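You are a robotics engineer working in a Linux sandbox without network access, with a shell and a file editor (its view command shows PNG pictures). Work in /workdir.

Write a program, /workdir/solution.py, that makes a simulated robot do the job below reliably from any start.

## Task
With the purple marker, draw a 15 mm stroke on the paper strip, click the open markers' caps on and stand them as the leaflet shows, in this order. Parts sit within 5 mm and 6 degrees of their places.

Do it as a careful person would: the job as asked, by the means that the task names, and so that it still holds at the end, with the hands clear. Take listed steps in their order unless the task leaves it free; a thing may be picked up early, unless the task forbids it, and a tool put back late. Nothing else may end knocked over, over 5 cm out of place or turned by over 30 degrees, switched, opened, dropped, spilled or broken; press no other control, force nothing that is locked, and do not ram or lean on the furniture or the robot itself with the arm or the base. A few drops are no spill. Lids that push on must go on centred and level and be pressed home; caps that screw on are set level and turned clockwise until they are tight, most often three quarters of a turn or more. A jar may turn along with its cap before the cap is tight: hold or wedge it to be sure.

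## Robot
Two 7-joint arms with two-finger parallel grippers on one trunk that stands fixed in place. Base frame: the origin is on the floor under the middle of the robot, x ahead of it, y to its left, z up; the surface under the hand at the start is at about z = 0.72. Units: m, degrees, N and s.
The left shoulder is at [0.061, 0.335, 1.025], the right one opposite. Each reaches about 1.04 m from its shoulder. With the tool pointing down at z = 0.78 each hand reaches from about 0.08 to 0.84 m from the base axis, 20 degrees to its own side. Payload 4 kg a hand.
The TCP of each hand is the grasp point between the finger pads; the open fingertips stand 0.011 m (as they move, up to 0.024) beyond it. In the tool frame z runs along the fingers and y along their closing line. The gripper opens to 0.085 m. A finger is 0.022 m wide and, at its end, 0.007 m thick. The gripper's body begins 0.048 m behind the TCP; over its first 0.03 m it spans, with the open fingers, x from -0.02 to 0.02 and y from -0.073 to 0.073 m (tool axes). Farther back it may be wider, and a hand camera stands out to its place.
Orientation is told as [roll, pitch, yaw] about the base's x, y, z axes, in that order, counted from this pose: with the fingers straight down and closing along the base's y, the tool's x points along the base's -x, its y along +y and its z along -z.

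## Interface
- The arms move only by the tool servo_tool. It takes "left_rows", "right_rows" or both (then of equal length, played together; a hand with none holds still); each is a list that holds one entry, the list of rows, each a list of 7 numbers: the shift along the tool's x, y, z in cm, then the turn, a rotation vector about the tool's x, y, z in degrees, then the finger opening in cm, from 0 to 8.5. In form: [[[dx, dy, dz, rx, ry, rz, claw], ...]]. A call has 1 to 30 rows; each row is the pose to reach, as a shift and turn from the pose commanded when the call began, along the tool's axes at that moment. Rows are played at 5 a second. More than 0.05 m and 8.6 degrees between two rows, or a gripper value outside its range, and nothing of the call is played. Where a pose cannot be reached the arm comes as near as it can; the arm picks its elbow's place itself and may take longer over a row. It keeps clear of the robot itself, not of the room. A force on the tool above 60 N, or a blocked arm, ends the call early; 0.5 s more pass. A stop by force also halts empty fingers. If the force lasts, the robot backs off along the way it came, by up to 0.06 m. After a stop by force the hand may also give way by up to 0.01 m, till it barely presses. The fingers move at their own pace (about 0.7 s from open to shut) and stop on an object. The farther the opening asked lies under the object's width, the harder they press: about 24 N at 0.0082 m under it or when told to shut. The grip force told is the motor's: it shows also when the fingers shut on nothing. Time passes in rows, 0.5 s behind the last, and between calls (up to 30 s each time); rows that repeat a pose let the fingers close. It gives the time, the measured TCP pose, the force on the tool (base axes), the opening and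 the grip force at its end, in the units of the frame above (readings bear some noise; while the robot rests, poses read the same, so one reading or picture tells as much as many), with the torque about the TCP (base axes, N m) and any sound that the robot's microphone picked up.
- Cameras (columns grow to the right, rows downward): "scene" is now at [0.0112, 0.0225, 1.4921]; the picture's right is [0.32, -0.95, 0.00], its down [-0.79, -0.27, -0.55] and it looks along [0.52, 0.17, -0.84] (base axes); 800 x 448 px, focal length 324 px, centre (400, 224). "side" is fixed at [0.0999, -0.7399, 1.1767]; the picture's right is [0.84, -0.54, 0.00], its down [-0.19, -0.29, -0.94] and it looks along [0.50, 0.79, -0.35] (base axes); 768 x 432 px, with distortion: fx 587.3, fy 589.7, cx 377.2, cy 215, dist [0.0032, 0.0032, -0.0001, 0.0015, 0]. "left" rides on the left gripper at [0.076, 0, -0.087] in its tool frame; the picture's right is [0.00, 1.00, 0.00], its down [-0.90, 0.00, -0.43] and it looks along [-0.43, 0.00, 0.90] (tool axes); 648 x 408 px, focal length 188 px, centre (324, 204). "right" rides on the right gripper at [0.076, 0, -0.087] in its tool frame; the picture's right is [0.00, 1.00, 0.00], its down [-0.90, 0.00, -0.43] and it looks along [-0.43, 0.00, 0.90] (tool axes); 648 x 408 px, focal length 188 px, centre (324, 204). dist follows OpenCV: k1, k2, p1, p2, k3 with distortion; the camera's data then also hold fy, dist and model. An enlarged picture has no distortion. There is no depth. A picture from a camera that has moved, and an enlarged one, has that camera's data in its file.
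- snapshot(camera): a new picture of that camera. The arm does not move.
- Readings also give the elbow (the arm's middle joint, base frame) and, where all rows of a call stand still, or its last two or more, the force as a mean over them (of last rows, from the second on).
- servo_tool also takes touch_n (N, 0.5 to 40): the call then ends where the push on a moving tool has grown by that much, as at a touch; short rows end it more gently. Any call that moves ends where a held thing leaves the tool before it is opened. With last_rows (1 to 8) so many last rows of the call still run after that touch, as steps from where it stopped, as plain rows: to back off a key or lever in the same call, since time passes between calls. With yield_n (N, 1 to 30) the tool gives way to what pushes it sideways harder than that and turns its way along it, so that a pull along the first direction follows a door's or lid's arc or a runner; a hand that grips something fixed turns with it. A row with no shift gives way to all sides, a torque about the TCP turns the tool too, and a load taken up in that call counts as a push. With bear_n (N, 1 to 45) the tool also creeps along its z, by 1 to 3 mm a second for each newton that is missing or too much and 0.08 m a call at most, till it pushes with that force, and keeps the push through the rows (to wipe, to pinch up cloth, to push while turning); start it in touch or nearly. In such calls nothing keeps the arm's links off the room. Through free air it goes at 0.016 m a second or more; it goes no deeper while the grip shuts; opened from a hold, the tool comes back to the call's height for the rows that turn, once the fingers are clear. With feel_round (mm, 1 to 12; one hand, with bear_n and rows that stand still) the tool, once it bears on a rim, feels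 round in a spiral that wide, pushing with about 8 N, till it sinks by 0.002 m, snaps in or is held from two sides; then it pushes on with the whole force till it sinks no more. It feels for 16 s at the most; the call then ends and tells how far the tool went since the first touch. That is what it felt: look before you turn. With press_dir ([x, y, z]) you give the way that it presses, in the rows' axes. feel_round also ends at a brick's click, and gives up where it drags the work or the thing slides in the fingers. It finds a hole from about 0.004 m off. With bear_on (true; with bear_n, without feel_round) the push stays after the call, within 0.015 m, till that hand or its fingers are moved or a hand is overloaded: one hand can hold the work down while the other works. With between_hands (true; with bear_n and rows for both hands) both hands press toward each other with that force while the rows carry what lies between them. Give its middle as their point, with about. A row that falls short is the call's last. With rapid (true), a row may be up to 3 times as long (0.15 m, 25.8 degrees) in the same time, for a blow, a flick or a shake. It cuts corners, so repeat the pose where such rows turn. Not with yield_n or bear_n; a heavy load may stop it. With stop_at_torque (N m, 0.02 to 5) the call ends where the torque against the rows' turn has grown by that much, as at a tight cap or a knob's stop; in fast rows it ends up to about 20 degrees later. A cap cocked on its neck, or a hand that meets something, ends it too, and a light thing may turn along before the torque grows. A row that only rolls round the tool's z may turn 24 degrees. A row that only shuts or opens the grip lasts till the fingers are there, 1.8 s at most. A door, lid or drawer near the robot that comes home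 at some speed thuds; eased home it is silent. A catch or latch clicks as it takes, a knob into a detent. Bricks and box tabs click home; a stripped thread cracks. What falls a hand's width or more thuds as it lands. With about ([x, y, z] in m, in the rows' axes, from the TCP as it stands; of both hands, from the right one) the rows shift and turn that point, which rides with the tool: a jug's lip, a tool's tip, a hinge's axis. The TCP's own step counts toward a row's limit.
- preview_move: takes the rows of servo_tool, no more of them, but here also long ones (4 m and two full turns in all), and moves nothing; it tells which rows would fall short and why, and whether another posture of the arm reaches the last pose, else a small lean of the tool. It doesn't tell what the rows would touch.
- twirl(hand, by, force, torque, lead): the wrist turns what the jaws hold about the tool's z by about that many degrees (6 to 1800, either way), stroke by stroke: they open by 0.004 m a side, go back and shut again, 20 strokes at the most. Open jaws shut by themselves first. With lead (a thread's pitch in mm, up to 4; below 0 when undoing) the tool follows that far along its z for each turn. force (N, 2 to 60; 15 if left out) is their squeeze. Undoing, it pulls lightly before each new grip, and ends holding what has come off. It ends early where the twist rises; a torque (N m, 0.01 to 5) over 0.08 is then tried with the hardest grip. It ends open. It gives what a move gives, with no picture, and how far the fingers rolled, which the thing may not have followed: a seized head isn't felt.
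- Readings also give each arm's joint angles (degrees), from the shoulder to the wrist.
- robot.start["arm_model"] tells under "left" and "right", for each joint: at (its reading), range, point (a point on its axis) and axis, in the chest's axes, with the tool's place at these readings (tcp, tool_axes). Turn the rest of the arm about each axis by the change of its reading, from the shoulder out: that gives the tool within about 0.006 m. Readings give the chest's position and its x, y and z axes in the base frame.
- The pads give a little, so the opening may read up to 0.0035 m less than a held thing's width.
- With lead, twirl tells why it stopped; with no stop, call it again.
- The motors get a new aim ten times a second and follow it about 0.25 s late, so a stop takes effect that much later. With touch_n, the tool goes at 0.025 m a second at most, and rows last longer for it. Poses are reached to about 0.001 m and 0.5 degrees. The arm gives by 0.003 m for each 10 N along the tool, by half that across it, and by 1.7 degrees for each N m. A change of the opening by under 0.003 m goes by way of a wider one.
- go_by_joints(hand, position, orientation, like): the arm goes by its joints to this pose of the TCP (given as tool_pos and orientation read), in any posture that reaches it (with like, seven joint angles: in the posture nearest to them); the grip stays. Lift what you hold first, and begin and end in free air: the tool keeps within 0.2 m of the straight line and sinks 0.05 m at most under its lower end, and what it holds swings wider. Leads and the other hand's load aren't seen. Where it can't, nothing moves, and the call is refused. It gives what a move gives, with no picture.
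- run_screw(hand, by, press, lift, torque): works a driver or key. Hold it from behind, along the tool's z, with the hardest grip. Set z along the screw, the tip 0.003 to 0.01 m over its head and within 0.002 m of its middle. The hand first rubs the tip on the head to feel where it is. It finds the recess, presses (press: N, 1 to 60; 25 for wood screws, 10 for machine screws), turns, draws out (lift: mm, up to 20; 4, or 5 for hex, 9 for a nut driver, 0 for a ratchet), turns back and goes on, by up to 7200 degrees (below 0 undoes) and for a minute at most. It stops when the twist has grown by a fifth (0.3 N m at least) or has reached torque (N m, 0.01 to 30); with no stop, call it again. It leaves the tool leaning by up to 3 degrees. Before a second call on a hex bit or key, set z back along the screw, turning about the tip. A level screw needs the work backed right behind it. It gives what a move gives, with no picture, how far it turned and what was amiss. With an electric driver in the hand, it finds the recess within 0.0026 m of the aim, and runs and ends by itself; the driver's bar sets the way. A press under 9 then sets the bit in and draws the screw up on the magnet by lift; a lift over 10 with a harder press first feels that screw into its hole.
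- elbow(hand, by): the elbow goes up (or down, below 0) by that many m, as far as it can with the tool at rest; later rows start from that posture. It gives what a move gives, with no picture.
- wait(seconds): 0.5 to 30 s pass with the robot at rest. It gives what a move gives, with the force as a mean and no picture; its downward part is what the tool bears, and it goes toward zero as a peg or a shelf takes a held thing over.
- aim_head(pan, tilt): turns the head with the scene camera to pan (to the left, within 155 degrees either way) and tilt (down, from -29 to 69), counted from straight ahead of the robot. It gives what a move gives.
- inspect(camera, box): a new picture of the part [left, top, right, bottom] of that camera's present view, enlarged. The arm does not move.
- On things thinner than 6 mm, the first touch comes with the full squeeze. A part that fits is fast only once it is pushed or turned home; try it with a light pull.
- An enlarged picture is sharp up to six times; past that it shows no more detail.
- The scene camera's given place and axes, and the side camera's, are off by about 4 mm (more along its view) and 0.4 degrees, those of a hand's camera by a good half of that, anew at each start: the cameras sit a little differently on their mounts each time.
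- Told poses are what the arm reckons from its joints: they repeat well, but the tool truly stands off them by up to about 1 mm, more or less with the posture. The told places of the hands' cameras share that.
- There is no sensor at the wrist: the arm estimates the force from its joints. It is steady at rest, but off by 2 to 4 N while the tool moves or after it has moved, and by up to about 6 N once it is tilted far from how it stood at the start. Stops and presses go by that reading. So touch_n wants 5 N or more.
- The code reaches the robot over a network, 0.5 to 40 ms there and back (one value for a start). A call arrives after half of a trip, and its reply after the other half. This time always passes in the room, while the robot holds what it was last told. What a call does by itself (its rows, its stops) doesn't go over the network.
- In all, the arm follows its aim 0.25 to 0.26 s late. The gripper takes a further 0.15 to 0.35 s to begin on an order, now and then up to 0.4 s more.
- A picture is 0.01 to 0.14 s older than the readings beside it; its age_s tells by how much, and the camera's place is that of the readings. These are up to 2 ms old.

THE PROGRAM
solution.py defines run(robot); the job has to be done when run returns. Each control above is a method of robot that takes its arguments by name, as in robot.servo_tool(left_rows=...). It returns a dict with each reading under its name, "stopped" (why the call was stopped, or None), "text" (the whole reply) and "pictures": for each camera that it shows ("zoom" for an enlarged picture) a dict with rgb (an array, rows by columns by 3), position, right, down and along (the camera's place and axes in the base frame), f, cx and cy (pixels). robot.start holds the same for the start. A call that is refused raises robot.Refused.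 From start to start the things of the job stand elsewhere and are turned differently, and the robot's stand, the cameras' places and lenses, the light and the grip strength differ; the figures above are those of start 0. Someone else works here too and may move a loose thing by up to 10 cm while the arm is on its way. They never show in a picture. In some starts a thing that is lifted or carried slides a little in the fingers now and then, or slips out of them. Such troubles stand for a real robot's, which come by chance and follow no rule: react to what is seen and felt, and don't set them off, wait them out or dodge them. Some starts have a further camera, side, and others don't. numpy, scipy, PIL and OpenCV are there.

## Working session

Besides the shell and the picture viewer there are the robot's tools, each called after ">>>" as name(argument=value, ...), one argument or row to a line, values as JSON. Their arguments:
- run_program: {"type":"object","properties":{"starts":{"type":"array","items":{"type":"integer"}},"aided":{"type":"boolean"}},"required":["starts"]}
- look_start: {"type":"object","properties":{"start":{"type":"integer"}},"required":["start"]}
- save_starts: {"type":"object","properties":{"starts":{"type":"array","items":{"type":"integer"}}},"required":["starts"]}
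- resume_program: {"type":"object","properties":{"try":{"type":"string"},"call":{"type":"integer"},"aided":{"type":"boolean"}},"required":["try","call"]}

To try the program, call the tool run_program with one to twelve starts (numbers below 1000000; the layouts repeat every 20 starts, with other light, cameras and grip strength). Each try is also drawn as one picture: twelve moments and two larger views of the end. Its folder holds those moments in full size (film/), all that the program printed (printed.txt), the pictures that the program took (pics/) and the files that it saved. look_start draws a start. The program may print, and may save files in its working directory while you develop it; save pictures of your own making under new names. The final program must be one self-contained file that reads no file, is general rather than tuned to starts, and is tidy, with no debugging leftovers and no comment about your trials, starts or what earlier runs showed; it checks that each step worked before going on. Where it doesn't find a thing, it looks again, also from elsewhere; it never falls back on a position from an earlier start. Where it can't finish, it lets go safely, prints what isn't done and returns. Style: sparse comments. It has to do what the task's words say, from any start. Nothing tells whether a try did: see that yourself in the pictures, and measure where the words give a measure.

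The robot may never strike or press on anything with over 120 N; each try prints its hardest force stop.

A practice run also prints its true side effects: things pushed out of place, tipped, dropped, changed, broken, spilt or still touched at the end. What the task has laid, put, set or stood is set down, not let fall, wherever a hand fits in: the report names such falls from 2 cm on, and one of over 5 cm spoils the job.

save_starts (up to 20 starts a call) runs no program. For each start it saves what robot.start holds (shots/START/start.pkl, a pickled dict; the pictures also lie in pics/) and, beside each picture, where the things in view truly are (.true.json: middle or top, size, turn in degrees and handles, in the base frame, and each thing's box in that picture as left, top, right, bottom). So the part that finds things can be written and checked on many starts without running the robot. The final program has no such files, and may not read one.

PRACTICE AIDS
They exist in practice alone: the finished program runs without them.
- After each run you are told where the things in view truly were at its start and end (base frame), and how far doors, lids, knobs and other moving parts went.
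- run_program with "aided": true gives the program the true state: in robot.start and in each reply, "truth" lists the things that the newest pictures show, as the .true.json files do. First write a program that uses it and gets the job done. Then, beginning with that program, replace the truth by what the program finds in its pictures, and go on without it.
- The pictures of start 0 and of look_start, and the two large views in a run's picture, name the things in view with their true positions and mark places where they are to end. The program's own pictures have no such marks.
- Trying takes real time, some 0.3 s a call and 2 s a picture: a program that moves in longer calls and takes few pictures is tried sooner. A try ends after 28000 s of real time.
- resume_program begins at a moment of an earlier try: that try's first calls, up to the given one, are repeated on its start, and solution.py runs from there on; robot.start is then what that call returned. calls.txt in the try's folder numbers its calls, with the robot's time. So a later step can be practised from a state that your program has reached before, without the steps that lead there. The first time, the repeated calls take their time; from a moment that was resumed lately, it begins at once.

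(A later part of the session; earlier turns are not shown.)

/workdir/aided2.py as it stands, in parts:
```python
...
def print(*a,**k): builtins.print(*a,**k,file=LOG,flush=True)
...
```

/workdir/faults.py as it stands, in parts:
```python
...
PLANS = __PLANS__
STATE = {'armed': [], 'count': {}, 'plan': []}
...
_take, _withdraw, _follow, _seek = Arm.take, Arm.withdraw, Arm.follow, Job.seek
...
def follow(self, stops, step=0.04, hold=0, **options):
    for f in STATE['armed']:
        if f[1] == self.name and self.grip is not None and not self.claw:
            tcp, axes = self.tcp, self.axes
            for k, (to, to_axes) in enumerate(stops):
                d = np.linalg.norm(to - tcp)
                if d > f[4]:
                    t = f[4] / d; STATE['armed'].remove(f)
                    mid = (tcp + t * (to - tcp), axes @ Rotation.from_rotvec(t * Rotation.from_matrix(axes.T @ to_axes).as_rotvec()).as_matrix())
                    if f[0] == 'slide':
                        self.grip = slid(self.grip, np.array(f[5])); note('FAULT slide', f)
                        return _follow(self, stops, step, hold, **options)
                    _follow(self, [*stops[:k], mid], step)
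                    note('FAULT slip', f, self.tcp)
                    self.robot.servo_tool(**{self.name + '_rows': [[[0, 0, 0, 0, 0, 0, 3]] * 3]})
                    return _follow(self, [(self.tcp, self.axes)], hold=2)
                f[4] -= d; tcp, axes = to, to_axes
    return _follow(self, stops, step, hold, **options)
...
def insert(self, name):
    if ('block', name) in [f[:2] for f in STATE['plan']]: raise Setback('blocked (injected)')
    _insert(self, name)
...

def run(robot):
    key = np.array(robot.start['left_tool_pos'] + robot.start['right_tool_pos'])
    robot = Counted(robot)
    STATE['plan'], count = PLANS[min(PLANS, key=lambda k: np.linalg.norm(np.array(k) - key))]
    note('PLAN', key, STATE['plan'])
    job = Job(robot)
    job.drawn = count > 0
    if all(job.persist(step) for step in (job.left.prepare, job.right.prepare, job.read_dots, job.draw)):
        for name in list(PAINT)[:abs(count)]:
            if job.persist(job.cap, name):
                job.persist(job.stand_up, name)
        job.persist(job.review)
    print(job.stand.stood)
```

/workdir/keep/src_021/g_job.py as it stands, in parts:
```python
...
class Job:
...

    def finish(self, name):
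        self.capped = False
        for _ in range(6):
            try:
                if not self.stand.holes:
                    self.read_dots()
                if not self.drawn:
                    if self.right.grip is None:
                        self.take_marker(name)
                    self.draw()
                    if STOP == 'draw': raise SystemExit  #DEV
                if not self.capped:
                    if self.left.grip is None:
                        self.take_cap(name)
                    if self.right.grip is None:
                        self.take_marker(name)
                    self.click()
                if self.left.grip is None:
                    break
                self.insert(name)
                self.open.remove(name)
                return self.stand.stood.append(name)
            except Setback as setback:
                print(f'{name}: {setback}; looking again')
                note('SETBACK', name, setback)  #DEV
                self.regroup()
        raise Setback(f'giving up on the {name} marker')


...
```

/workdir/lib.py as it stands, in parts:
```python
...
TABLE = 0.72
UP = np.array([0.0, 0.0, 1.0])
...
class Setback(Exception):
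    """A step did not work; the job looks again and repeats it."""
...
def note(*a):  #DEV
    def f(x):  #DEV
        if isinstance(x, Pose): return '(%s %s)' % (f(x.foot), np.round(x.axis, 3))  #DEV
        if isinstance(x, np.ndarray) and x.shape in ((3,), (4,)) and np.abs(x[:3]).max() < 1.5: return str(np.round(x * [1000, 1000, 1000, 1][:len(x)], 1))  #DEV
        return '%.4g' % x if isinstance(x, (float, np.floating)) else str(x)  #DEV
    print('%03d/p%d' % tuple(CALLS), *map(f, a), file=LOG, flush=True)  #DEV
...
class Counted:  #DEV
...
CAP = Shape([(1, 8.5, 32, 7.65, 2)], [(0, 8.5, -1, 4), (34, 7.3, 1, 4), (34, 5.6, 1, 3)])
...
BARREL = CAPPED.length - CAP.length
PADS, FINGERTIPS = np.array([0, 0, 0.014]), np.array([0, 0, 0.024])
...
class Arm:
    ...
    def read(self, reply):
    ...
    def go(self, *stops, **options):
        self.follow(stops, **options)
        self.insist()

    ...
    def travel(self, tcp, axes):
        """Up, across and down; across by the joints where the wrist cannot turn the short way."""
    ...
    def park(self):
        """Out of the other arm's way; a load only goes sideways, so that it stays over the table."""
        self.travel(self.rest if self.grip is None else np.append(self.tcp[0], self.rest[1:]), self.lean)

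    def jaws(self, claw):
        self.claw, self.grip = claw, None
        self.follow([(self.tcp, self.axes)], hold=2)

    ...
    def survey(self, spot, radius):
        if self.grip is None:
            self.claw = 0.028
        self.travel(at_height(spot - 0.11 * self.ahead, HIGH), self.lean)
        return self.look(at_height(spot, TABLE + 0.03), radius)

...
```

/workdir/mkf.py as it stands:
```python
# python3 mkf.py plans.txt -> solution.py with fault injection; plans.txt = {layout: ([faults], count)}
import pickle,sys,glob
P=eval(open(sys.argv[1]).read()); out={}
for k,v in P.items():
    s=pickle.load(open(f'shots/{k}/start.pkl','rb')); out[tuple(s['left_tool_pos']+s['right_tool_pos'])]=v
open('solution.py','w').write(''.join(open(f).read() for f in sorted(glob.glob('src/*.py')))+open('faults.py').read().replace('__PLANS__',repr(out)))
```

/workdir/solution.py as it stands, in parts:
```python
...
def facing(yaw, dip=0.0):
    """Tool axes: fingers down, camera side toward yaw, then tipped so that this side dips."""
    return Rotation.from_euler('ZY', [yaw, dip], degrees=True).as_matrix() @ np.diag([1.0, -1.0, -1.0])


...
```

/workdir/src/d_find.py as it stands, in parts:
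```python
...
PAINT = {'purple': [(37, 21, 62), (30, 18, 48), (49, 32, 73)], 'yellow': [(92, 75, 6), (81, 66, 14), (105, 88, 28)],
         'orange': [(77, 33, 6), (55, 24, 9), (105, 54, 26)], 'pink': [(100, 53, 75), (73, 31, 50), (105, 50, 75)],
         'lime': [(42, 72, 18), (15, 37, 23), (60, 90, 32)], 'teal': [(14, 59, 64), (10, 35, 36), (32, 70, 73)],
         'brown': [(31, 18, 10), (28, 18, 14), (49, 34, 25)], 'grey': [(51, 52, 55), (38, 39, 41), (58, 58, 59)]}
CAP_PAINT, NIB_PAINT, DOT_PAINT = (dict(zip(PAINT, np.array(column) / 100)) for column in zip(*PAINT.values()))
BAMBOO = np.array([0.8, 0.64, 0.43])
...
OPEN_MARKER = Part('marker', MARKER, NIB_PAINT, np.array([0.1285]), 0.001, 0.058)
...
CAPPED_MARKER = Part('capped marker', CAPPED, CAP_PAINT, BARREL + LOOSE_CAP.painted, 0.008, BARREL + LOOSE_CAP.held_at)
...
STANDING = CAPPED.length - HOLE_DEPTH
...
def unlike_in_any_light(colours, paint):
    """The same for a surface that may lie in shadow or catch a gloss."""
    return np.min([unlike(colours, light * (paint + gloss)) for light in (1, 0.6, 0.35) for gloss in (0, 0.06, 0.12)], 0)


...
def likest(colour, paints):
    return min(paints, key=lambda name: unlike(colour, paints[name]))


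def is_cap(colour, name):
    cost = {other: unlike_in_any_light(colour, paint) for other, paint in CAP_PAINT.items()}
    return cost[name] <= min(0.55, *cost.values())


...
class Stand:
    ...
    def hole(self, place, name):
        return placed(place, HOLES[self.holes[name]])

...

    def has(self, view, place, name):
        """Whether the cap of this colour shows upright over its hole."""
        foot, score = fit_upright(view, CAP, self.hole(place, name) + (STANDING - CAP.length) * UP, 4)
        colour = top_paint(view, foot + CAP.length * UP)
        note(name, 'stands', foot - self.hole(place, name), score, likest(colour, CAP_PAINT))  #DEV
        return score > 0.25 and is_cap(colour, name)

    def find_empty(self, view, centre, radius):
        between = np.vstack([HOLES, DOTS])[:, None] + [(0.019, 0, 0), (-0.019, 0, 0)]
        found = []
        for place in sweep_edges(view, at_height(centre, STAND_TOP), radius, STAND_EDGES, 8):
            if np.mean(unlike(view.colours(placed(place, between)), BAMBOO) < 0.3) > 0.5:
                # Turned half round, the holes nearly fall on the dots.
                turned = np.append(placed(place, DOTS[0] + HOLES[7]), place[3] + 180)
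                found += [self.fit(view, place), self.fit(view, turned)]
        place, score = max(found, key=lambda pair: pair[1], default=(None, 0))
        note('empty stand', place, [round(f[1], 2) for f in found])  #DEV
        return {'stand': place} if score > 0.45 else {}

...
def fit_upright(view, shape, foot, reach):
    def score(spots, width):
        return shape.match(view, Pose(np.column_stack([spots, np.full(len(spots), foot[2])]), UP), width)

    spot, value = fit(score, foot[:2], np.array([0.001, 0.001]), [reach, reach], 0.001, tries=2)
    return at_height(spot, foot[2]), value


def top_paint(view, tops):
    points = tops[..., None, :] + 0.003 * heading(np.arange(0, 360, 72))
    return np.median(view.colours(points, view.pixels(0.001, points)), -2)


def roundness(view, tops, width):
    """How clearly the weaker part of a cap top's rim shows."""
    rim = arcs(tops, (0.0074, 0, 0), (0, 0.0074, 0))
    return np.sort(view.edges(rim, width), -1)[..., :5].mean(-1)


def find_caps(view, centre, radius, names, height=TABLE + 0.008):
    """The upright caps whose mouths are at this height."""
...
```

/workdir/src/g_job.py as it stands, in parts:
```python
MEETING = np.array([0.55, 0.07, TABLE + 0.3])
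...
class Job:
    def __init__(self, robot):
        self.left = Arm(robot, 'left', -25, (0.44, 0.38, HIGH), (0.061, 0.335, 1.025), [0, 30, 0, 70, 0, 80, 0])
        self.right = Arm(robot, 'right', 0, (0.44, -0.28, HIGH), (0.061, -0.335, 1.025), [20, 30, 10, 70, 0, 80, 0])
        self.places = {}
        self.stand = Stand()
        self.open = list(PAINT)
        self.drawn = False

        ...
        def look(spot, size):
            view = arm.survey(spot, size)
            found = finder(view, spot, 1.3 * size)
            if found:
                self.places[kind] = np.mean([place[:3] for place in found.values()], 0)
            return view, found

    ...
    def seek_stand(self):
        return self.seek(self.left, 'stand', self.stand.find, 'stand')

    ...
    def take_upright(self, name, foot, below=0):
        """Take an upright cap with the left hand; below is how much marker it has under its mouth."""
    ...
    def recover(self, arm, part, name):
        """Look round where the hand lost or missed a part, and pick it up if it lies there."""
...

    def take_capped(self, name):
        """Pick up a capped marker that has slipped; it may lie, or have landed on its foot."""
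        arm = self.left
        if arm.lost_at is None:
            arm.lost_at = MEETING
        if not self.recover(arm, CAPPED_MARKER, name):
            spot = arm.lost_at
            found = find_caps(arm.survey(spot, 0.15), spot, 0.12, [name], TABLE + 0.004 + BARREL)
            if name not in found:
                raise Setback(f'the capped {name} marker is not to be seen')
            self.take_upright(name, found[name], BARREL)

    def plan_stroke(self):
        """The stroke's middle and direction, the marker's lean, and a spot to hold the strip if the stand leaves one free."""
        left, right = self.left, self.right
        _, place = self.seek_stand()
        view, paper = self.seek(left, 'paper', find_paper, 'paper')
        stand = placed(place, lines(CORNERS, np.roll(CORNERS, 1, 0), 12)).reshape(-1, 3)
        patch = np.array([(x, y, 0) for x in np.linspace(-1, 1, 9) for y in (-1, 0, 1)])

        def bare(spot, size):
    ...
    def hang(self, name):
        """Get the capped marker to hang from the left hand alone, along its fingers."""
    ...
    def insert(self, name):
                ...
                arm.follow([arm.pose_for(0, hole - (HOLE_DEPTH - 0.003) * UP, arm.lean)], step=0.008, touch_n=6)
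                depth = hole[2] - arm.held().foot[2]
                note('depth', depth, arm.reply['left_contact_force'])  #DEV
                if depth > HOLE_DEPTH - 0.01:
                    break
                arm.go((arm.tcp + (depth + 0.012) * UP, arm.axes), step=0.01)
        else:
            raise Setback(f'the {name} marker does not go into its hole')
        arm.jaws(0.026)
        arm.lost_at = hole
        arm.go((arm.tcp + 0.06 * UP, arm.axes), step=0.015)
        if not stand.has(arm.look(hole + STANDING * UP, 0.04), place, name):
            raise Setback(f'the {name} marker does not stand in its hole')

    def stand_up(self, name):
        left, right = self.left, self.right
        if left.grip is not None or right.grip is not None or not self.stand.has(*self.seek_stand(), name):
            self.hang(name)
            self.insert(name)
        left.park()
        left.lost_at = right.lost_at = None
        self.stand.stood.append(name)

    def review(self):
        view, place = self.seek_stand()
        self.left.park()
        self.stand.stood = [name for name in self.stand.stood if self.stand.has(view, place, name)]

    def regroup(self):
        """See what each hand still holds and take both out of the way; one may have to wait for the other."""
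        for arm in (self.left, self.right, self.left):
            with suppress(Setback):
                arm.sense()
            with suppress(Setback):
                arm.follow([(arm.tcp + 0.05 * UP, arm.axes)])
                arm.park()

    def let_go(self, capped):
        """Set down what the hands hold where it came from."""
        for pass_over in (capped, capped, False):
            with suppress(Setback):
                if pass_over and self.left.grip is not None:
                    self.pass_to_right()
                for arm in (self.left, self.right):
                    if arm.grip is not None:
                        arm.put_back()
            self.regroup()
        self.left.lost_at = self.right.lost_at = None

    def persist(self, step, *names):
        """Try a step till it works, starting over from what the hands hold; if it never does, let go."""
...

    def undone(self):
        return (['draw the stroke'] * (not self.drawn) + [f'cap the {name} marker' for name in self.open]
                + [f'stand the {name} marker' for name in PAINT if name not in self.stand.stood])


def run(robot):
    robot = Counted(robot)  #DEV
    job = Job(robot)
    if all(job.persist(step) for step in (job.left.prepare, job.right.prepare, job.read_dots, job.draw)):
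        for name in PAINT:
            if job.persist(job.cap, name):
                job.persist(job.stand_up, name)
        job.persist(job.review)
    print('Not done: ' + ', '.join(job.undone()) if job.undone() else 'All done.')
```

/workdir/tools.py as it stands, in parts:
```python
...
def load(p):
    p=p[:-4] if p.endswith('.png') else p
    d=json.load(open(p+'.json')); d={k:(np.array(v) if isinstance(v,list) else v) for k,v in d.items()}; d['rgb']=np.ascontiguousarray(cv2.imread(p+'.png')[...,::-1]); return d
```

```bash
cd /workdir && python3 - <<'E'
import re
p='src/d_find.py'; s=open(p).read()
old=s[s.index("    def has(self, view, place, name):"):s.index("    def find_empty")]
new='''    def has(self, view, place, name):
        """Whether a close view shows the cap of this colour upright over its hole."""
        foot, score = fit_upright(view, CAP, self.hole(place, name) + (STANDING - CAP.length) * UP, 4)
        top = foot + CAP.length * UP
        colour = top_paint(view, top)
        note(name, 'stands', foot - self.hole(place, name), score, roundness(view, top, 0.0008), likest(colour, CAP_PAINT), unlike_in_any_light(colour, CAP_PAINT[name]), unlike_in_any_light(colour, BAMBOO))  #DEV
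        wooden = unlike_in_any_light(colour, BAMBOO) < unlike_in_any_light(colour, CAP_PAINT[name])
        return min(score, roundness(view, top, 0.0008)) > 0.3 and is_cap(colour, name) and not wooden

'''
s=s.replace(old,new)
open(p,'w').write(s)

p='src/g_job.py'; s=open(p).read()
s=s.replace('''        self.places = {}
        self.stand''','''        self.places, self.mislaid = {}, {}
        self.stand''')
old=s[s.index("    def take_capped(self, name):"):s.index("    def plan_stroke")]
new='''    def take_capped(self, name):
        """Pick up a capped marker that has slipped; it may lie, or have landed on its foot."""
        left, right = self.left, self.right
        spot = left.lost_at = right.lost_at = next(spot for spot in (left.lost_at, right.lost_at, MEETING) if spot is not None)
        if self.recover(left, CAPPED_MARKER, name):
            return
        found = find_caps(left.survey(spot, 0.15), spot, 0.12, [name], TABLE + 0.004 + BARREL)
        if name in found:
            return self.take_upright(name, found[name], BARREL)
        left.park()
        if not self.recover(right, CAPPED_MARKER._replace(held_at=OPEN_MARKER.held_at), name):
            raise Setback(f'the capped {name} marker is not to be seen')

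'''
s=s.replace(old,new)
old=s[s.index("        arm.jaws(0.026)\n"):s.index("    def regroup")]
new='''        arm.jaws(0.026)
        arm.lost_at = hole
        arm.go((arm.tcp + 0.06 * UP, arm.axes), step=0.015)
        if not stand.has(arm.look(hole + STANDING * UP, 0.04), place, name):
            raise Setback(f'the {name} marker does not stand in its hole')

    def stands(self, name, place):
        arm, top = self.left, self.stand.hole(place, name) + STANDING * UP
        arm.travel(top + 0.05 * UP - arm.lean @ PADS, arm.lean)
        return self.stand.has(arm.look(top, 0.04), place, name)

    def stand_up(self, name):
        if self.left.grip is not None or self.right.grip is not None or not self.stands(name, self.seek_stand()[1]):
            self.hang(name)
            self.insert(name)
        self.left.park()
        self.stand.stood.append(name)

    def review(self):
        _, place = self.seek_stand()
        self.stand.stood = [name for name in self.stand.stood if self.stands(name, place)]
        self.left.park()

'''
s=s.replace(old,new)
s=s.replace('''            self.regroup()
        self.left.lost_at = self.right.lost_at = None
''','''            self.regroup()
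''')
s=s.replace('''    def undone(self):''','''    def finish(self, name):
        """Cap a marker and stand it; if that fails, remember where its parts were lost."""
        self.left.lost_at, self.right.lost_at = self.mislaid.get(name, (None, None))
        if name not in self.open or self.persist(self.cap, name):
            self.persist(self.stand_up, name)
        self.mislaid[name] = self.left.lost_at, self.right.lost_at

    def undone(self):''')
old=s[s.index("        for name in PAINT:\n            if job.persist(job.cap"):s.index("    print('Not done")]
new='''        # A second round finds more room among the parts that are left.
        for _ in range(2):
            if job.undone():
                for name in [name for name in PAINT if name not in job.stand.stood]:
                    job.finish(name)
                job.persist(job.review)
'''
s=s.replace(old,new)
open(p,'w').write(s)

p='faults.py'; s=open(p).read()
old=s[s.index("def run(robot):"):]
new='''def run(robot):
    t = [x for x in robot.start['truth'] if 'stand' in x['name']]
    key = np.array([v for k, v in t[0].items() if k in ('middle', 'top')][0][:2])
    robot = Counted(robot)
    STATE['plan'], count = PLANS[min(PLANS, key=lambda k: np.linalg.norm(np.array(k) - key))]
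    note('PLAN', key.tolist(), STATE['plan'])
    job = Job(robot)
    job.drawn = count > 0
    names = list(PAINT)[:abs(count)]
    if all(job.persist(step) for step in (job.left.prepare, job.right.prepare, job.read_dots, job.draw)):
        for _ in range(2):
            if set(names) - set(job.stand.stood):
                for name in [name for name in names if name not in job.stand.stood]:
                    job.finish(name)
                job.persist(job.review)
    print(job.stand.stood)
'''
s=s.replace(old,new); open(p,'w').write(s)
E
python3 - <<'E'
import json,glob
for k in (1,3):
    for f in sorted(glob.glob(f'/workdir/shots/{k}/pics/*true.json'))[:2]:
        d=json.load(open(f)); print(f, type(d), [x for x in (d if isinstance(d,list) else d.get('things',d)) if 'stand' in str(x)][:2])
E
ls shots; grep -n "truth" aided2.py | head
```

```text
/workdir/shots/1/pics/000_left.true.json <class 'dict'> [{'name': 'bamboo stand', 'centre': [0.624, 0.001, 0.743], 'size': [0.184, 0.096, 0.046], 'yaw': 99.0, 'tilt': 0, 'foot_top_z': [0.72, 0.766], 'box': [211, 205, 294, 250]}]
/workdir/shots/1/pics/000_right.true.json <class 'dict'> [{'name': 'bamboo stand', 'centre': [0.624, 0.001, 0.743], 'size': [0.184, 0.096, 0.046], 'yaw': 99.0, 'tilt': 0, 'foot_top_z': [0.72, 0.766], 'box': [359, 207, 438, 254]}]
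/workdir/shots/3/pics/000_left.true.json <class 'dict'> [{'name': 'bamboo stand', 'centre': [0.656, 0.123, 0.745], 'size': [0.184, 0.096, 0.046], 'yaw': -52.0, 'tilt': 1, 'foot_top_z': [0.72, 0.769], 'box': [98, 158, 210, 252]}]
/workdir/shots/3/pics/000_right.true.json <class 'dict'> [{'name': 'bamboo stand', 'centre': [0.656, 0.123, 0.745], 'size': [0.184, 0.096, 0.046], 'yaw': -52.0, 'tilt': 1, 'foot_top_z': [0.72, 0.769], 'box': [366, 197, 454, 268]}]
0
1
10
11
12
13
14
15
16
17
18
19
2
3
4
5
6
7
8
9
11:        for t in r.get('truth',[]):
20:        p=list(a.shot['pictures'].values())[0]; p['gap']=a.gap; p['truth']=dict(T); out[tag]=p
```

```bash
cd /workdir && python3 - <<'E'
p='faults.py'; s=open(p).read()
s=s.replace("""key = np.array([v for k, v in t[0].items() if k in ('middle', 'top')][0][:2])""","""key = np.array(t[0]['centre'][:2])""")
s=s.replace("""                    _follow(self, [*stops[:k], mid], step)
""","""                    _follow(self, [*stops[:k], mid], step)
                    if f[0] == 'dump':
                        x, y, z, yaw, dip = f[5]
                        self.travel(np.array([x, y, z]), facing(yaw, dip))
""")
s=s.replace("""                    return _follow(self, [(self.tcp, self.axes)], hold=2)
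""","""                    return _follow(self, [(self.tcp + 0.02 * UP, self.axes)], hold=2)
""")
open(p,'w').write(s)
open('mkf.py','w').write('''# python3 mkf.py plans.txt -> solution.py with fault injection (run aided); plans.txt = {layout: ([faults], count)}
import json,sys,glob
P=eval(open(sys.argv[1]).read()); out={}
for k,v in P.items():
    for f in sorted(glob.glob(f'shots/{k}/pics/*true.json')):
        t=[x for x in json.load(open(f))['things'] if 'stand' in x['name']]
        if t: out[tuple(t[0]['centre'][:2])]=v; print(k,t[0]['centre'],t[0]['yaw']); break
open('solution.py','w').write(''.join(open(f).read() for f in sorted(glob.glob('src/*.py')))+open('faults.py').read().replace('__PLANS__',repr(out)))
''')
E
python3 - <<'E'
import json,glob
for k in range(20):
    seen={}
    for f in sorted(glob.glob(f'/workdir/shots/{k}/pics/*true.json')):
        d=json.load(open(f))
        for x in d['things']: seen[x['name']]=x
    if k==0: print(list(d.keys()),list(seen))
    print(k,[(n[:12],[round(c,2) for c in x.get('centre',[0,0])[:2]],x.get('yaw')) for n,x in seen.items() if not any(w in n for w in ('marker',' cap')) or 'tray' in n or 'plate' in n])
E
```

```text
['time_s', 'things'] ['purple marker', 'paper strip', 'bamboo stand', 'yellow marker', 'orange marker', 'pink marker', 'lime marker', 'teal marker', 'brown marker', 'grey marker', 'yellow marker cap', 'orange marker cap', 'pink marker cap', 'purple marker cap', 'lime marker cap', 'teal marker cap']
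0 [('paper strip', [0.62, 0.07], None), ('bamboo stand', [0.54, 0.2], -87.0)]
1 [('paper strip', [0.72, -0.13], None), ('bamboo stand', [0.62, 0.0], 99.0)]
2 [('paper strip', [0.68, 0.08], None), ('bamboo stand', [0.61, 0.21], 173.0)]
3 [('paper strip', [0.68, 0.02], None), ('bamboo stand', [0.66, 0.12], -52.0)]
4 [('paper strip', [0.68, -0.03], None), ('bamboo stand', [0.64, 0.14], 50.0)]
5 [('paper strip', [0.68, 0.02], None), ('bamboo stand', [0.56, 0.18], 109.0)]
6 [('paper strip', [0.68, -0.08], None), ('bamboo stand', [0.63, -0.0], 104.0)]
7 [('paper strip', [0.68, 0.02], None), ('bamboo stand', [0.63, 0.19], -174.0)]
8 [('paper strip', [0.57, -0.08], None), ('bamboo stand', [0.47, 0.0], -137.0)]
9 [('paper strip', [0.71, -0.02], None), ('bamboo stand', [0.69, 0.16], -9.0)]
10 [('paper strip', [0.62, -0.03], None), ('bamboo stand', [0.57, 0.06], -23.0)]
11 [('paper strip', [0.57, 0.07], None), ('bamboo stand', [0.5, 0.18], -19.0)]
12 [('paper strip', [0.68, 0.07], None), ('bamboo stand', [0.64, 0.21], 73.0)]
13 [('paper strip', [0.72, -0.03], None), ('bamboo stand', [0.6, 0.09], -24.0)]
14 [('paper strip', [0.68, 0.02], None), ('bamboo stand', [0.56, 0.21], 76.0)]
15 [('paper strip', [0.72, 0.02], None), ('bamboo stand', [0.61, 0.13], -11.0)]
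16 [('paper strip', [0.62, 0.02], None), ('bamboo stand', [0.49, 0.14], 36.0)]
17 [('paper strip', [0.68, -0.03], None), ('bamboo stand', [0.55, 0.07], -126.0)]
18 [('paper strip', [0.72, 0.02], None), ('bamboo stand', [0.61, 0.13], 111.0)]
19 [('paper strip', [0.72, -0.08], None), ('bamboo stand', [0.64, 0.08], 157.0)]
```

```bash
cd /workdir && cat > p1.txt <<'E'
{1: ([('dump','left','takeL',1,0.1,[0.5,0.22,0.78,-25,-80]),('dump','left','withdrawR',3,0.03,[0.47,0.2,0.81,-25,-80])],2),
 3: ([('dump','right','takeR',1,0.1,[0.5,-0.05,0.76,120,0]),('dump','left','withdrawR',2,0.03,[0.48,0.2,0.872,-25,-20])],2),
 4: ([('slip','left','takeL',1,0.15),('slip','left','withdrawR',2,0.03)],4),
 5: ([('dump','right','takeR',1,0.55,[0.62,-0.1,0.78,-100,30]),('move','','paper',2,[0.02,0.07]),('slide','right','takeR',2,0.1,[0.005,0,0,6])],-1),
 7: ([('dump','left','takeL',1,0.1,[0.5,0.05,0.78,-25,60]),('dump','left','withdrawR',3,0.03,[0.5,0.02,0.81,30,-80])],2),
 9: ([('dump','left','withdrawR',1,0.03,[0.58,-0.1,0.81,-45,-80])],1)}
E
python3 mkf.py p1.txt && python3 -c "import ast;ast.parse(open('solution.py').read())"
```

```text
1 [0.624, 0.001, 0.743] 99.0
3 [0.656, 0.123, 0.745] -52.0
4 [0.635, 0.141, 0.745] 50.0
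5 [0.561, 0.176, 0.743] 109.0
7 [0.629, 0.192, 0.745] -174.0
9 [0.691, 0.163, 0.745] -9.0
```

>>> run_program(
  starts=[1,3,4,5,7,9],
  aided=true,
)

```text
start 1: the program ran to its end; ended at 224 s after 131 calls; force stops 0; side effects: none; picture: runs/024_start1/film.png
truly, at the start (base frame, m): purple marker middle [0.566, -0.268, 0.738], turned -94.0 degrees; paper strip middle [0.725, -0.128, 0.724], its own corners [[0.576, -0.082, 0.722], [0.578, -0.175, 0.739], [0.869, -0.168, 0.747], [0.872, -0.077, 0.727]], 100% lying open; bamboo stand middle [0.624, 0.001, 0.743], turned 99.0 degrees; yellow marker middle [0.558, -0.361, 0.738], turned -94.0 degrees; orange marker middle [0.57, -0.206, 0.738], turned -94.0 degrees; pink marker middle [0.553, -0.423, 0.738], turned -95.0 degrees; lime marker middle [0.561, -0.33, 0.738], turned -95.0 degrees; teal marker middle [0.568, -0.237, 0.738], turned -95.0 degrees; brown marker middle [0.556, -0.39, 0.738], turned -94.0 degrees; grey marker middle [0.563, -0.299, 0.738], turned -94.0 degrees; yellow marker cap middle [0.606, 0.274, 0.745], turned -94.0 degrees; orange marker cap middle [0.647, 0.228, 0.745], turned -94.0 degrees; pink marker cap middle [0.613, 0.357, 0.745], turned -94.0 degrees; purple marker cap middle [0.653, 0.312, 0.745], turned -94.0 degrees; lime marker cap middle [0.603, 0.232, 0.745], turned -94.0 degrees; teal marker cap middle [0.657, 0.354, 0.745], turned -94.0 degrees
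truly, at the end (base frame, m): purple marker middle [0.585, 0.059, 0.794], turned 30.0 degrees; paper strip middle [0.725, -0.128, 0.724], its own corners [[0.576, -0.082, 0.722], [0.578, -0.175, 0.739], [0.869, -0.168, 0.747], [0.872, -0.077, 0.727]], 100% lying open; bamboo stand middle [0.624, 0.001, 0.743], turned 99.0 degrees; yellow marker middle [0.605, -0.065, 0.794], turned 31.0 degrees; orange marker middle [0.57, -0.208, 0.738], turned -94.0 degrees; pink marker middle [0.553, -0.424, 0.738], turned -95.0 degrees; lime marker middle [0.56, -0.331, 0.738], turned -95.0 degrees; teal marker middle [0.568, -0.238, 0.738], turned -95.0 degrees; brown marker middle [0.556, -0.393, 0.738], turned -94.0 degrees; grey marker middle [0.563, -0.3, 0.738], turned -94.0 degrees; yellow marker cap middle [0.605, -0.065, 0.849], turned -95.0 degrees; orange marker cap middle [0.647, 0.228, 0.745], turned -95.0 degrees; pink marker cap middle [0.613, 0.357, 0.745], turned -95.0 degrees; purple marker cap middle [0.585, 0.059, 0.849], turned -96.0 degrees; lime marker cap middle [0.603, 0.232, 0.745], turned -95.0 degrees; teal marker cap middle [0.657, 0.354, 0.745], turned -95.0 degrees
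a move of the left arm was refused: it found no way there; nothing moved; looking again
['purple', 'yellow']

start 3: the program ran to its end; ended at 431 s after 264 calls; force stops 0; side effects: none; picture: runs/024_start3/film.png
truly, at the start (base frame, m): purple marker middle [0.539, -0.126, 0.738], turned -89.0 degrees; paper strip middle [0.676, 0.023, 0.726], its own corners [[0.526, 0.066, 0.723], [0.529, -0.026, 0.744], [0.826, -0.02, 0.734], [0.822, 0.075, 0.72]], 100% lying open; bamboo stand middle [0.656, 0.123, 0.745], turned -52.0 degrees; yellow marker middle [0.54, -0.219, 0.738], turned -89.0 degrees; orange marker middle [0.539, -0.064, 0.738], turned -89.0 degrees; pink marker middle [0.541, -0.281, 0.738], turned -89.0 degrees; lime marker middle [0.54, -0.188, 0.738], turned -89.0 degrees; teal marker middle [0.539, -0.095, 0.738], turned -89.0 degrees; brown marker middle [0.541, -0.248, 0.738], turned -89.0 degrees; grey marker middle [0.54, -0.157, 0.738], turned -89.0 degrees; yellow marker cap middle [0.532, 0.417, 0.745], turned -89.0 degrees; orange marker cap middle [0.577, 0.376, 0.745], turned -89.0 degrees; pink marker cap middle [0.531, 0.501, 0.745], turned -89.0 degrees; purple marker cap middle [0.576, 0.46, 0.745], turned -89.0 degrees; lime marker cap middle [0.533, 0.375, 0.745], turned -89.0 degrees; teal marker cap middle [0.575, 0.502, 0.745], turned -89.0 degrees
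truly, at the end (base frame, m): purple marker middle [0.717, 0.093, 0.796], turned -147.0 degrees; paper strip middle [0.676, 0.022, 0.726], its own corners [[0.526, 0.066, 0.724], [0.53, -0.024, 0.747], [0.826, -0.02, 0.733], [0.823, 0.075, 0.72]], 100% lying open; bamboo stand middle [0.656, 0.123, 0.745], turned -52.0 degrees; yellow marker middle [0.64, 0.192, 0.794], turned 37.0 degrees; orange marker middle [0.538, -0.063, 0.738], turned -89.0 degrees; pink marker middle [0.541, -0.282, 0.738], turned -89.0 degrees; lime marker middle [0.54, -0.189, 0.738], turned -89.0 degrees; teal marker middle [0.539, -0.096, 0.738], turned -89.0 degrees; brown marker middle [0.541, -0.249, 0.738], turned -89.0 degrees; grey marker middle [0.54, -0.158, 0.738], turned -89.0 degrees; yellow marker cap middle [0.64, 0.193, 0.849], turned -84.0 degrees; orange marker cap middle [0.577, 0.376, 0.745], turned -89.0 degrees; pink marker cap middle [0.531, 0.501, 0.745], turned -89.0 degrees; purple marker cap middle [0.717, 0.094, 0.851], turned -89.0 degrees; lime marker cap middle [0.533, 0.375, 0.745], turned -89.0 degrees; teal marker cap middle [0.575, 0.502, 0.745], turned -89.0 degrees
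the right hand lost its load; looking again
the marker is not to be seen; looking again
the purple marker is not where it was; looking on
the purple cap did not click on; looking again
the left hand lost its load; looking again
['purple', 'yellow']

start 4: the program ran to its end; ended at 1792 s after 1063 calls; force stops 0; side effects: none; picture: runs/024_start4/film.png
truly, at the start (base frame, m): purple marker middle [0.512, -0.195, 0.738], turned -93.0 degrees; paper strip middle [0.675, -0.027, 0.724], its own corners [[0.526, 0.019, 0.72], [0.527, -0.074, 0.738], [0.824, -0.072, 0.733], [0.823, 0.023, 0.72]], 100% lying open; bamboo stand middle [0.635, 0.141, 0.745], turned 50.0 degrees; yellow marker middle [0.508, -0.288, 0.738], turned -93.0 degrees; orange marker middle [0.515, -0.133, 0.738], turned -93.0 degrees; pink marker middle [0.505, -0.35, 0.738], turned -93.0 degrees; lime marker middle [0.51, -0.257, 0.738], turned -93.0 degrees; teal marker middle [0.514, -0.164, 0.738], turned -93.0 degrees; brown marker middle [0.507, -0.318, 0.738], turned -93.0 degrees; grey marker middle [0.511, -0.226, 0.738], turned -93.0 degrees; yellow marker cap middle [0.535, 0.348, 0.745], turned -93.0 degrees; orange marker cap middle [0.578, 0.304, 0.745], turned -93.0 degrees; pink marker cap middle [0.539, 0.431, 0.745], turned -93.0 degrees; purple marker cap middle [0.581, 0.387, 0.745], turned -93.0 degrees; lime marker cap middle [0.534, 0.306, 0.745], turned -93.0 degrees; teal marker cap middle [0.583, 0.429, 0.745], turned -93.0 degrees
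truly, at the end (base frame, m): purple marker middle [0.512, -0.196, 0.738], turned -93.0 degrees; paper strip middle [0.675, -0.027, 0.724], its own corners [[0.526, 0.019, 0.72], [0.527, -0.074, 0.738], [0.824, -0.072, 0.733], [0.823, 0.023, 0.72]], 100% lying open; bamboo stand middle [0.635, 0.141, 0.745], turned 50.0 degrees; yellow marker middle [0.57, 0.111, 0.794], turned 31.0 degrees; orange marker middle [0.491, 0.011, 0.728], turned -38.0 degrees; pink marker middle [0.625, 0.175, 0.795], turned 9.0 degrees; lime marker middle [0.509, -0.258, 0.738], turned -93.0 degrees; teal marker middle [0.514, -0.165, 0.738], turned -93.0 degrees; brown marker middle [0.507, -0.318, 0.738], turned -93.0 degrees; grey marker middle [0.511, -0.227, 0.738], turned -93.0 degrees; yellow marker cap middle [0.569, 0.111, 0.849], turned -93.0 degrees; orange marker cap middle [0.457, -0.033, 0.729], turned 144.0 degrees; pink marker cap middle [0.624, 0.174, 0.851], turned -93.0 degrees; purple marker cap middle [0.55, 0.37, 0.736], turned -30.0 degrees; lime marker cap middle [0.535, 0.304, 0.745], turned -93.0 degrees; teal marker cap middle [0.586, 0.428, 0.745], turned -93.0 degrees
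d lost its load; looking again
something is in the way of the purple cap; looking on
the purple cap is not where it was; looking on
the purple cap is not where it was; looking on
the left fingers missed; looking again
the left arm did not get there: out of reach; looking on
the purple cap is not where it was; looking on
the purple cap is not where it was; looking again
something is in the way of the purple cap; looking on
the purple cap is not where it was; looking again
something is in the way of the purple cap; looking on
the purple cap is not where it was; looking again
something is in the way of the purple cap; looking on
the purple cap is not where it was; looking again
the left hand lost its load; looking again
solution.py:1029: UserWarning: Gimbal lock detected. Setting third angle to zero since it is not possible to uniquely determine all angles.
  left.travel(*left.pose_for(MARKER.length, MEETING, left.lean))
a move of the left arm was refused: it found no way there; nothing moved; looking again
a move of the left arm was refused: it found no way there; nothing moved; looking again
a move of the left arm was refused: it found no way there; nothing moved; looking again
a move of the left arm was refused: it found no way there; nothing moved; looking again
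a move of the left arm was refused: it found no way there; nothing moved; looking again
something is in the way of the purple cap; looking on
the left fingers missed; looking again
the purple cap is not where it was; looking on
the purple cap is not where it was; looking on
the purple cap is not where it was; looking again
something is in the way of the purple cap; looking on
the left fingers missed; looking again
the left hand lost its load; looking again
the left fingers missed; looking on
the purple cap is not where it was; looking on
the purple cap is not where it was; looking again
the left fingers missed; looking on
the left fingers missed; looking again
a move of the left arm was refused: it found no way there; nothing moved; looking again
a move of the left arm was refused: it found no way there; nothing moved; looking again
a move of the left arm was refused: it found no way there; nothing moved; looking again
a move of the left arm was refused: it found no way there; nothing moved; looking again
a move of the left arm was refused: it found no way there; nothing moved; looking again
a move of the left arm was refused: it found no way there; nothing moved; looking again
['yellow', 'pink']

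start 5: the program ran to its end; ended at 271 s after 154 calls; force stops 0; side effects: none; picture: runs/024_start5/film.png
truly, at the start (base frame, m): purple marker middle [0.508, -0.132, 0.738], turned -92.0 degrees; paper strip middle [0.675, 0.023, 0.724], its own corners [[0.526, 0.069, 0.72], [0.527, -0.024, 0.738], [0.824, -0.022, 0.733], [0.823, 0.073, 0.72]], 100% lying open; bamboo stand middle [0.561, 0.176, 0.743], turned 109.0 degrees; yellow marker middle [0.505, -0.225, 0.738], turned -92.0 degrees; orange marker middle [0.511, -0.07, 0.738], turned -92.0 degrees; pink marker middle [0.502, -0.287, 0.738], turned -92.0 degrees; lime marker middle [0.506, -0.194, 0.738], turned -92.0 degrees; teal marker middle [0.51, -0.101, 0.738], turned -92.0 degrees; brown marker middle [0.503, -0.255, 0.738], turned -92.0 degrees; grey marker middle [0.507, -0.163, 0.738], turned -92.0 degrees; yellow marker cap middle [0.529, 0.411, 0.745], turned -92.0 degrees; orange marker cap middle [0.571, 0.367, 0.745], turned -92.0 degrees; pink marker cap middle [0.532, 0.495, 0.745], turned -92.0 degrees; purple marker cap middle [0.574, 0.451, 0.745], turned -92.0 degrees; lime marker cap middle [0.527, 0.369, 0.745], turned -92.0 degrees; teal marker cap middle [0.576, 0.493, 0.745], turned -92.0 degrees
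truly, at the end (base frame, m): purple marker middle [0.513, 0.226, 0.794], turned 55.0 degrees; paper strip middle [0.675, 0.022, 0.724], its own corners [[0.526, 0.068, 0.72], [0.527, -0.025, 0.738], [0.824, -0.023, 0.733], [0.823, 0.072, 0.72]], 100% lying open; bamboo stand middle [0.561, 0.176, 0.743], turned 109.0 degrees; yellow marker middle [0.504, -0.226, 0.738], turned -92.0 degrees; orange marker middle [0.511, -0.071, 0.738], turned -92.0 degrees; pink marker middle [0.502, -0.287, 0.738], turned -92.0 degrees; lime marker middle [0.506, -0.195, 0.738], turned -92.0 degrees; teal marker middle [0.51, -0.102, 0.738], turned -92.0 degrees; brown marker middle [0.503, -0.255, 0.738], turned -92.0 degrees; grey marker middle [0.507, -0.163, 0.738], turned -92.0 degrees; yellow marker cap middle [0.529, 0.411, 0.745], turned -92.0 degrees; orange marker cap middle [0.571, 0.367, 0.745], turned -92.0 degrees; pink marker cap middle [0.532, 0.495, 0.745], turned -92.0 degrees; purple marker cap middle [0.513, 0.226, 0.849], turned -92.0 degrees; lime marker cap middle [0.527, 0.369, 0.745], turned -92.0 degrees; teal marker cap middle [0.576, 0.493, 0.745], turned -92.0 degrees
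the right hand lost its load; looking again
no free place on the paper; looking again
['purple']

start 7: the program ran to its end; ended at 211 s after 130 calls; force stops 0; side effects: none; picture: runs/024_start7/film.png
truly, at the start (base frame, m): purple marker middle [0.572, -0.124, 0.738], turned -86.0 degrees; paper strip middle [0.675, 0.023, 0.724], its own corners [[0.526, 0.069, 0.72], [0.527, -0.024, 0.738], [0.824, -0.022, 0.733], [0.823, 0.073, 0.72]], 100% lying open; bamboo stand middle [0.629, 0.192, 0.745], turned -174.0 degrees; yellow marker middle [0.578, -0.217, 0.738], turned -86.0 degrees; orange marker middle [0.568, -0.062, 0.738], turned -86.0 degrees; pink marker middle [0.582, -0.279, 0.738], turned -86.0 degrees; lime marker middle [0.576, -0.186, 0.738], turned -86.0 degrees; teal marker middle [0.57, -0.093, 0.738], turned -86.0 degrees; brown marker middle [0.58, -0.246, 0.738], turned -86.0 degrees; grey marker middle [0.574, -0.155, 0.738], turned -86.0 degrees; yellow marker cap middle [0.537, 0.418, 0.745], turned -86.0 degrees; orange marker cap middle [0.583, 0.379, 0.745], turned -86.0 degrees; pink marker cap middle [0.532, 0.502, 0.745], turned -86.0 degrees; purple marker cap middle [0.578, 0.463, 0.745], turned -86.0 degrees; lime marker cap middle [0.539, 0.376, 0.745], turned -86.0 degrees; teal marker cap middle [0.576, 0.505, 0.745], turned -86.0 degrees
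truly, at the end (base frame, m): purple marker middle [0.568, 0.155, 0.794], turned 33.0 degrees; paper strip middle [0.675, 0.023, 0.724], its own corners [[0.526, 0.069, 0.72], [0.527, -0.024, 0.738], [0.824, -0.022, 0.733], [0.823, 0.073, 0.72]], 100% lying open; bamboo stand middle [0.629, 0.192, 0.745], turned -174.0 degrees; yellow marker middle [0.694, 0.169, 0.796], turned 34.0 degrees; orange marker middle [0.568, -0.063, 0.738], turned -86.0 degrees; pink marker middle [0.582, -0.28, 0.738], turned -87.0 degrees; lime marker middle [0.576, -0.187, 0.738], turned -86.0 degrees; teal marker middle [0.57, -0.094, 0.738], turned -87.0 degrees; brown marker middle [0.58, -0.247, 0.738], turned -86.0 degrees; grey marker middle [0.574, -0.156, 0.738], turned -86.0 degrees; yellow marker cap middle [0.693, 0.169, 0.852], turned -84.0 degrees; orange marker cap middle [0.583, 0.379, 0.745], turned -86.0 degrees; pink marker cap middle [0.532, 0.502, 0.745], turned -86.0 degrees; purple marker cap middle [0.567, 0.155, 0.849], turned -85.0 degrees; lime marker cap middle [0.539, 0.376, 0.745], turned -86.0 degrees; teal marker cap middle [0.576, 0.505, 0.745], turned -86.0 degrees
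a move of the left arm was refused: it found no way there; nothing moved; looking again
['purple', 'yellow']

start 9: the program ran to its end; ended at 775 s after 517 calls; force stops 0; side effects: none; picture: runs/024_start9/film.png
truly, at the start (base frame, m): purple marker middle [0.593, -0.213, 0.738], turned -91.0 degrees; paper strip middle [0.715, -0.023, 0.724], its own corners [[0.569, 0.031, 0.722], [0.565, -0.063, 0.735], [0.861, -0.067, 0.75], [0.866, 0.02, 0.72]], 100% lying open; bamboo stand middle [0.691, 0.163, 0.745], turned -9.0 degrees; yellow marker middle [0.591, -0.306, 0.738], turned -91.0 degrees; orange marker middle [0.594, -0.151, 0.738], turned -91.0 degrees; pink marker middle [0.59, -0.368, 0.738], turned -91.0 degrees; lime marker middle [0.592, -0.275, 0.738], turned -91.0 degrees; teal marker middle [0.594, -0.182, 0.738], turned -91.0 degrees; brown marker middle [0.591, -0.335, 0.738], turned -91.0 degrees; grey marker middle [0.593, -0.244, 0.738], turned -91.0 degrees; yellow marker cap middle [0.601, 0.331, 0.745], turned -91.0 degrees; orange marker cap middle [0.645, 0.288, 0.745], turned -91.0 degrees; pink marker cap middle [0.603, 0.415, 0.745], turned -91.0 degrees; purple marker cap middle [0.646, 0.372, 0.745], turned -91.0 degrees; lime marker cap middle [0.601, 0.289, 0.745], turned -91.0 degrees; teal marker cap middle [0.647, 0.414, 0.745], turned -91.0 degrees
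truly, at the end (base frame, m): purple marker middle [0.672, -0.094, 0.728], turned 75.0 degrees; paper strip middle [0.715, -0.022, 0.725], its own corners [[0.569, 0.031, 0.72], [0.565, -0.06, 0.742], [0.86, -0.067, 0.75], [0.865, 0.019, 0.72]], 99% lying open; bamboo stand middle [0.691, 0.163, 0.745], turned -9.0 degrees; yellow marker middle [0.591, -0.306, 0.738], turned -91.0 degrees; orange marker middle [0.594, -0.15, 0.738], turned -92.0 degrees; pink marker middle [0.59, -0.368, 0.738], turned -91.0 degrees; lime marker middle [0.592, -0.275, 0.738], turned -91.0 degrees; teal marker middle [0.594, -0.182, 0.738], turned -91.0 degrees; brown marker middle [0.591, -0.335, 0.738], turned -91.0 degrees; grey marker middle [0.593, -0.244, 0.738], turned -91.0 degrees; yellow marker cap middle [0.601, 0.331, 0.745], turned -91.0 degrees; orange marker cap middle [0.645, 0.288, 0.745], turned -91.0 degrees; pink marker cap middle [0.603, 0.415, 0.745], turned -91.0 degrees; purple marker cap middle [0.625, -0.065, 0.729], turned 58.0 degrees; lime marker cap middle [0.601, 0.289, 0.745], turned -91.0 degrees; teal marker cap middle [0.647, 0.414, 0.745], turned -91.0 degrees
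the left hand lost its load; looking again
the purple cap is not where it was; looking again
the purple cap is not where it was; looking again
the purple cap is not where it was; looking again
the purple cap is not where it was; looking again
the purple cap is not where it was; looking again
the purple cap is not where it was; looking again
the purple cap is not where it was; looking again
the purple cap is not where it was; looking again
the purple cap is not where it was; looking again
the purple cap is not where it was; looking again
the purple cap is not where it was; looking again
[]
```

```bash
cd /workdir; for s in 1 7; do echo == $s; grep -n "SETBACK\|FAULT\|ARMED\|not arrived\|click\|gap" runs/024_start$s/log.txt | cut -c1-230 | head -24; done; echo == 9; grep -n "SETBACK\|FAULT\|fallen\|cap \[\|close" runs/024_start9/log.txt | cut -c1-200 | head -30
```

```text
== 1
26:029/p8 left gap 0.0168
27:029/p8 ARMED ('dump', 'left', 'takeL', 1, 0.1, [0.5, 0.22, 0.78, -25, -80])
28:032/p8 left not arrived [28.5 17.7 -0.2] [-61.9, 45.8, -82.9, 145.1, -15.0, -43.4, 55.9]
29:032/p8 SETBACK ('purple',) a move of the left arm was refused: it found no way there; nothing moved
47:055/p11 right gap 0.0151
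50:063/p13 click [  0.6  -1.  -31.2] snap [-1.1, 3.8, 11.7]
63:086/p18 left gap 0.0163
72:097/p20 right gap 0.0151
75:105/p22 click [  0.5  -0.4 -32. ] snap [-0.5, 2.0, 10.5]
== 7
26:029/p8 left gap 0.0166
27:029/p8 ARMED ('dump', 'left', 'takeL', 1, 0.1, [0.5, 0.05, 0.78, -25, 60])
28:032/p8 left not arrived [ 26.8 157.8   1.5] [19.0, 49.1, 5.9, 42.6, 1.0, 117.5, 11.4]
29:032/p8 SETBACK ('purple',) a move of the left arm was refused: it found no way there; nothing moved
30:034/p8 left not arrived [ -0.2   0.1 -47.1] [18.1, 48.7, 3.1, 42.6, 2.8, 117.3, 10.2]
48:055/p11 right gap 0.0151
51:063/p13 click [  1.1  -0.4 -30.4] snap [-1.2, 0.8, 12.3]
64:086/p18 left gap 0.0166
73:097/p20 right gap 0.0151
76:105/p22 click [  0.5  -0.9 -31.7] snap [-3.4, 0.9, 9.8]
== 9
9:021/p6 purple cap [0.44, 0.36] [643.8 373.1 728. ]
10:021/p6 yellow cap [0.69] [598.7 332.3 728. ]
11:021/p6 orange cap [0.64, 0.5] [642.1 289.5 728. ]
12:021/p6 pink cap [0.47, 0.34] [601.3 416.5 728. ]
13:021/p6 lime cap [0.57, 0.46, 0.16] [597.8 290.6 728. ]
14:021/p6 teal cap [0.51, 0.35, 0.22, 0.16] [644.  415.2 728. ]
15:021/p6 brown cap [0.51, 0.35, 0.34] [642.8 330.9 728. ]
16:021/p6 grey cap [0.42, 0.48, 0.35, 0.37] [600.1 373.7 728. ]
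17:023/p7 purple cap [0.42, 0.19] [644.4 372.9 728. ]
18:023/p7 yellow cap [0.64] [599.4 331.6 728. ]
19:023/p7 orange cap [0.62] [642.9 288.9 728. ]
20:023/p7 pink cap [0.48] [600.9 415.8 728. ]
21:023/p7 lime cap [0.55] [598.7 289.4 728. ]
22:023/p7 teal cap [0.52] [645.  414.2 728. ]
23:023/p7 brown cap [0.47, 0.36] [643.4 330.6 728. ]
24:023/p7 grey cap [0.46, 0.22, 0.17, 0.27] [600.2 374.  728. ]
25:026/p8 purple cap close [645.1 372.6 728. ] 0.557 0.6126 purple 0.1283
43:039/p11 purple marker close [ 592.8 -212.3  738.4   -1.4] 0.7212 purple 0.1385
49:057/p13 FAULT slip ['dump', 'left', 'withdrawR', 1, np.float64(0.027300000000000074), [0.58, -0.1, 0.81, -45, -80]] [ 580. -100.  810.]
50:059/p13 SETBACK ('purple',) the left hand lost its load
53:087/p21 purple fallen capped marker [ 530.3 -199.   728.5  -91. ] 0.3471 0.432
54:089/p22 purple cap [0.35] [594.6 -72.3 828. ]
55:092/p23 purple cap close [603.2 -61.5 828. ] 0.1561 0.09301 grey 0.7656
56:092/p23 SETBACK ('purple',) the purple cap is not where it was
59:110/p26 purple fallen capped marker [ 588.1 -168.2  727.4   -2.7] 0.4101 0.4655
60:120/p31 purple fallen capped marker [ 538.1 -223.7  726.7   80.4] 0.3079 0.4632
61:122/p32 purple cap [0.35] [594. -72. 828.]
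62:125/p33 purple cap close [598.6 -58.3 828. ] 0.2234 0.07955 grey 0.7683
63:125/p33 SETBACK ('purple',) the purple cap is not where it was
66:143/p36 purple fallen capped marker [ 597.8 -173.5  729.3    7.8] 0.3538 0.4184
```

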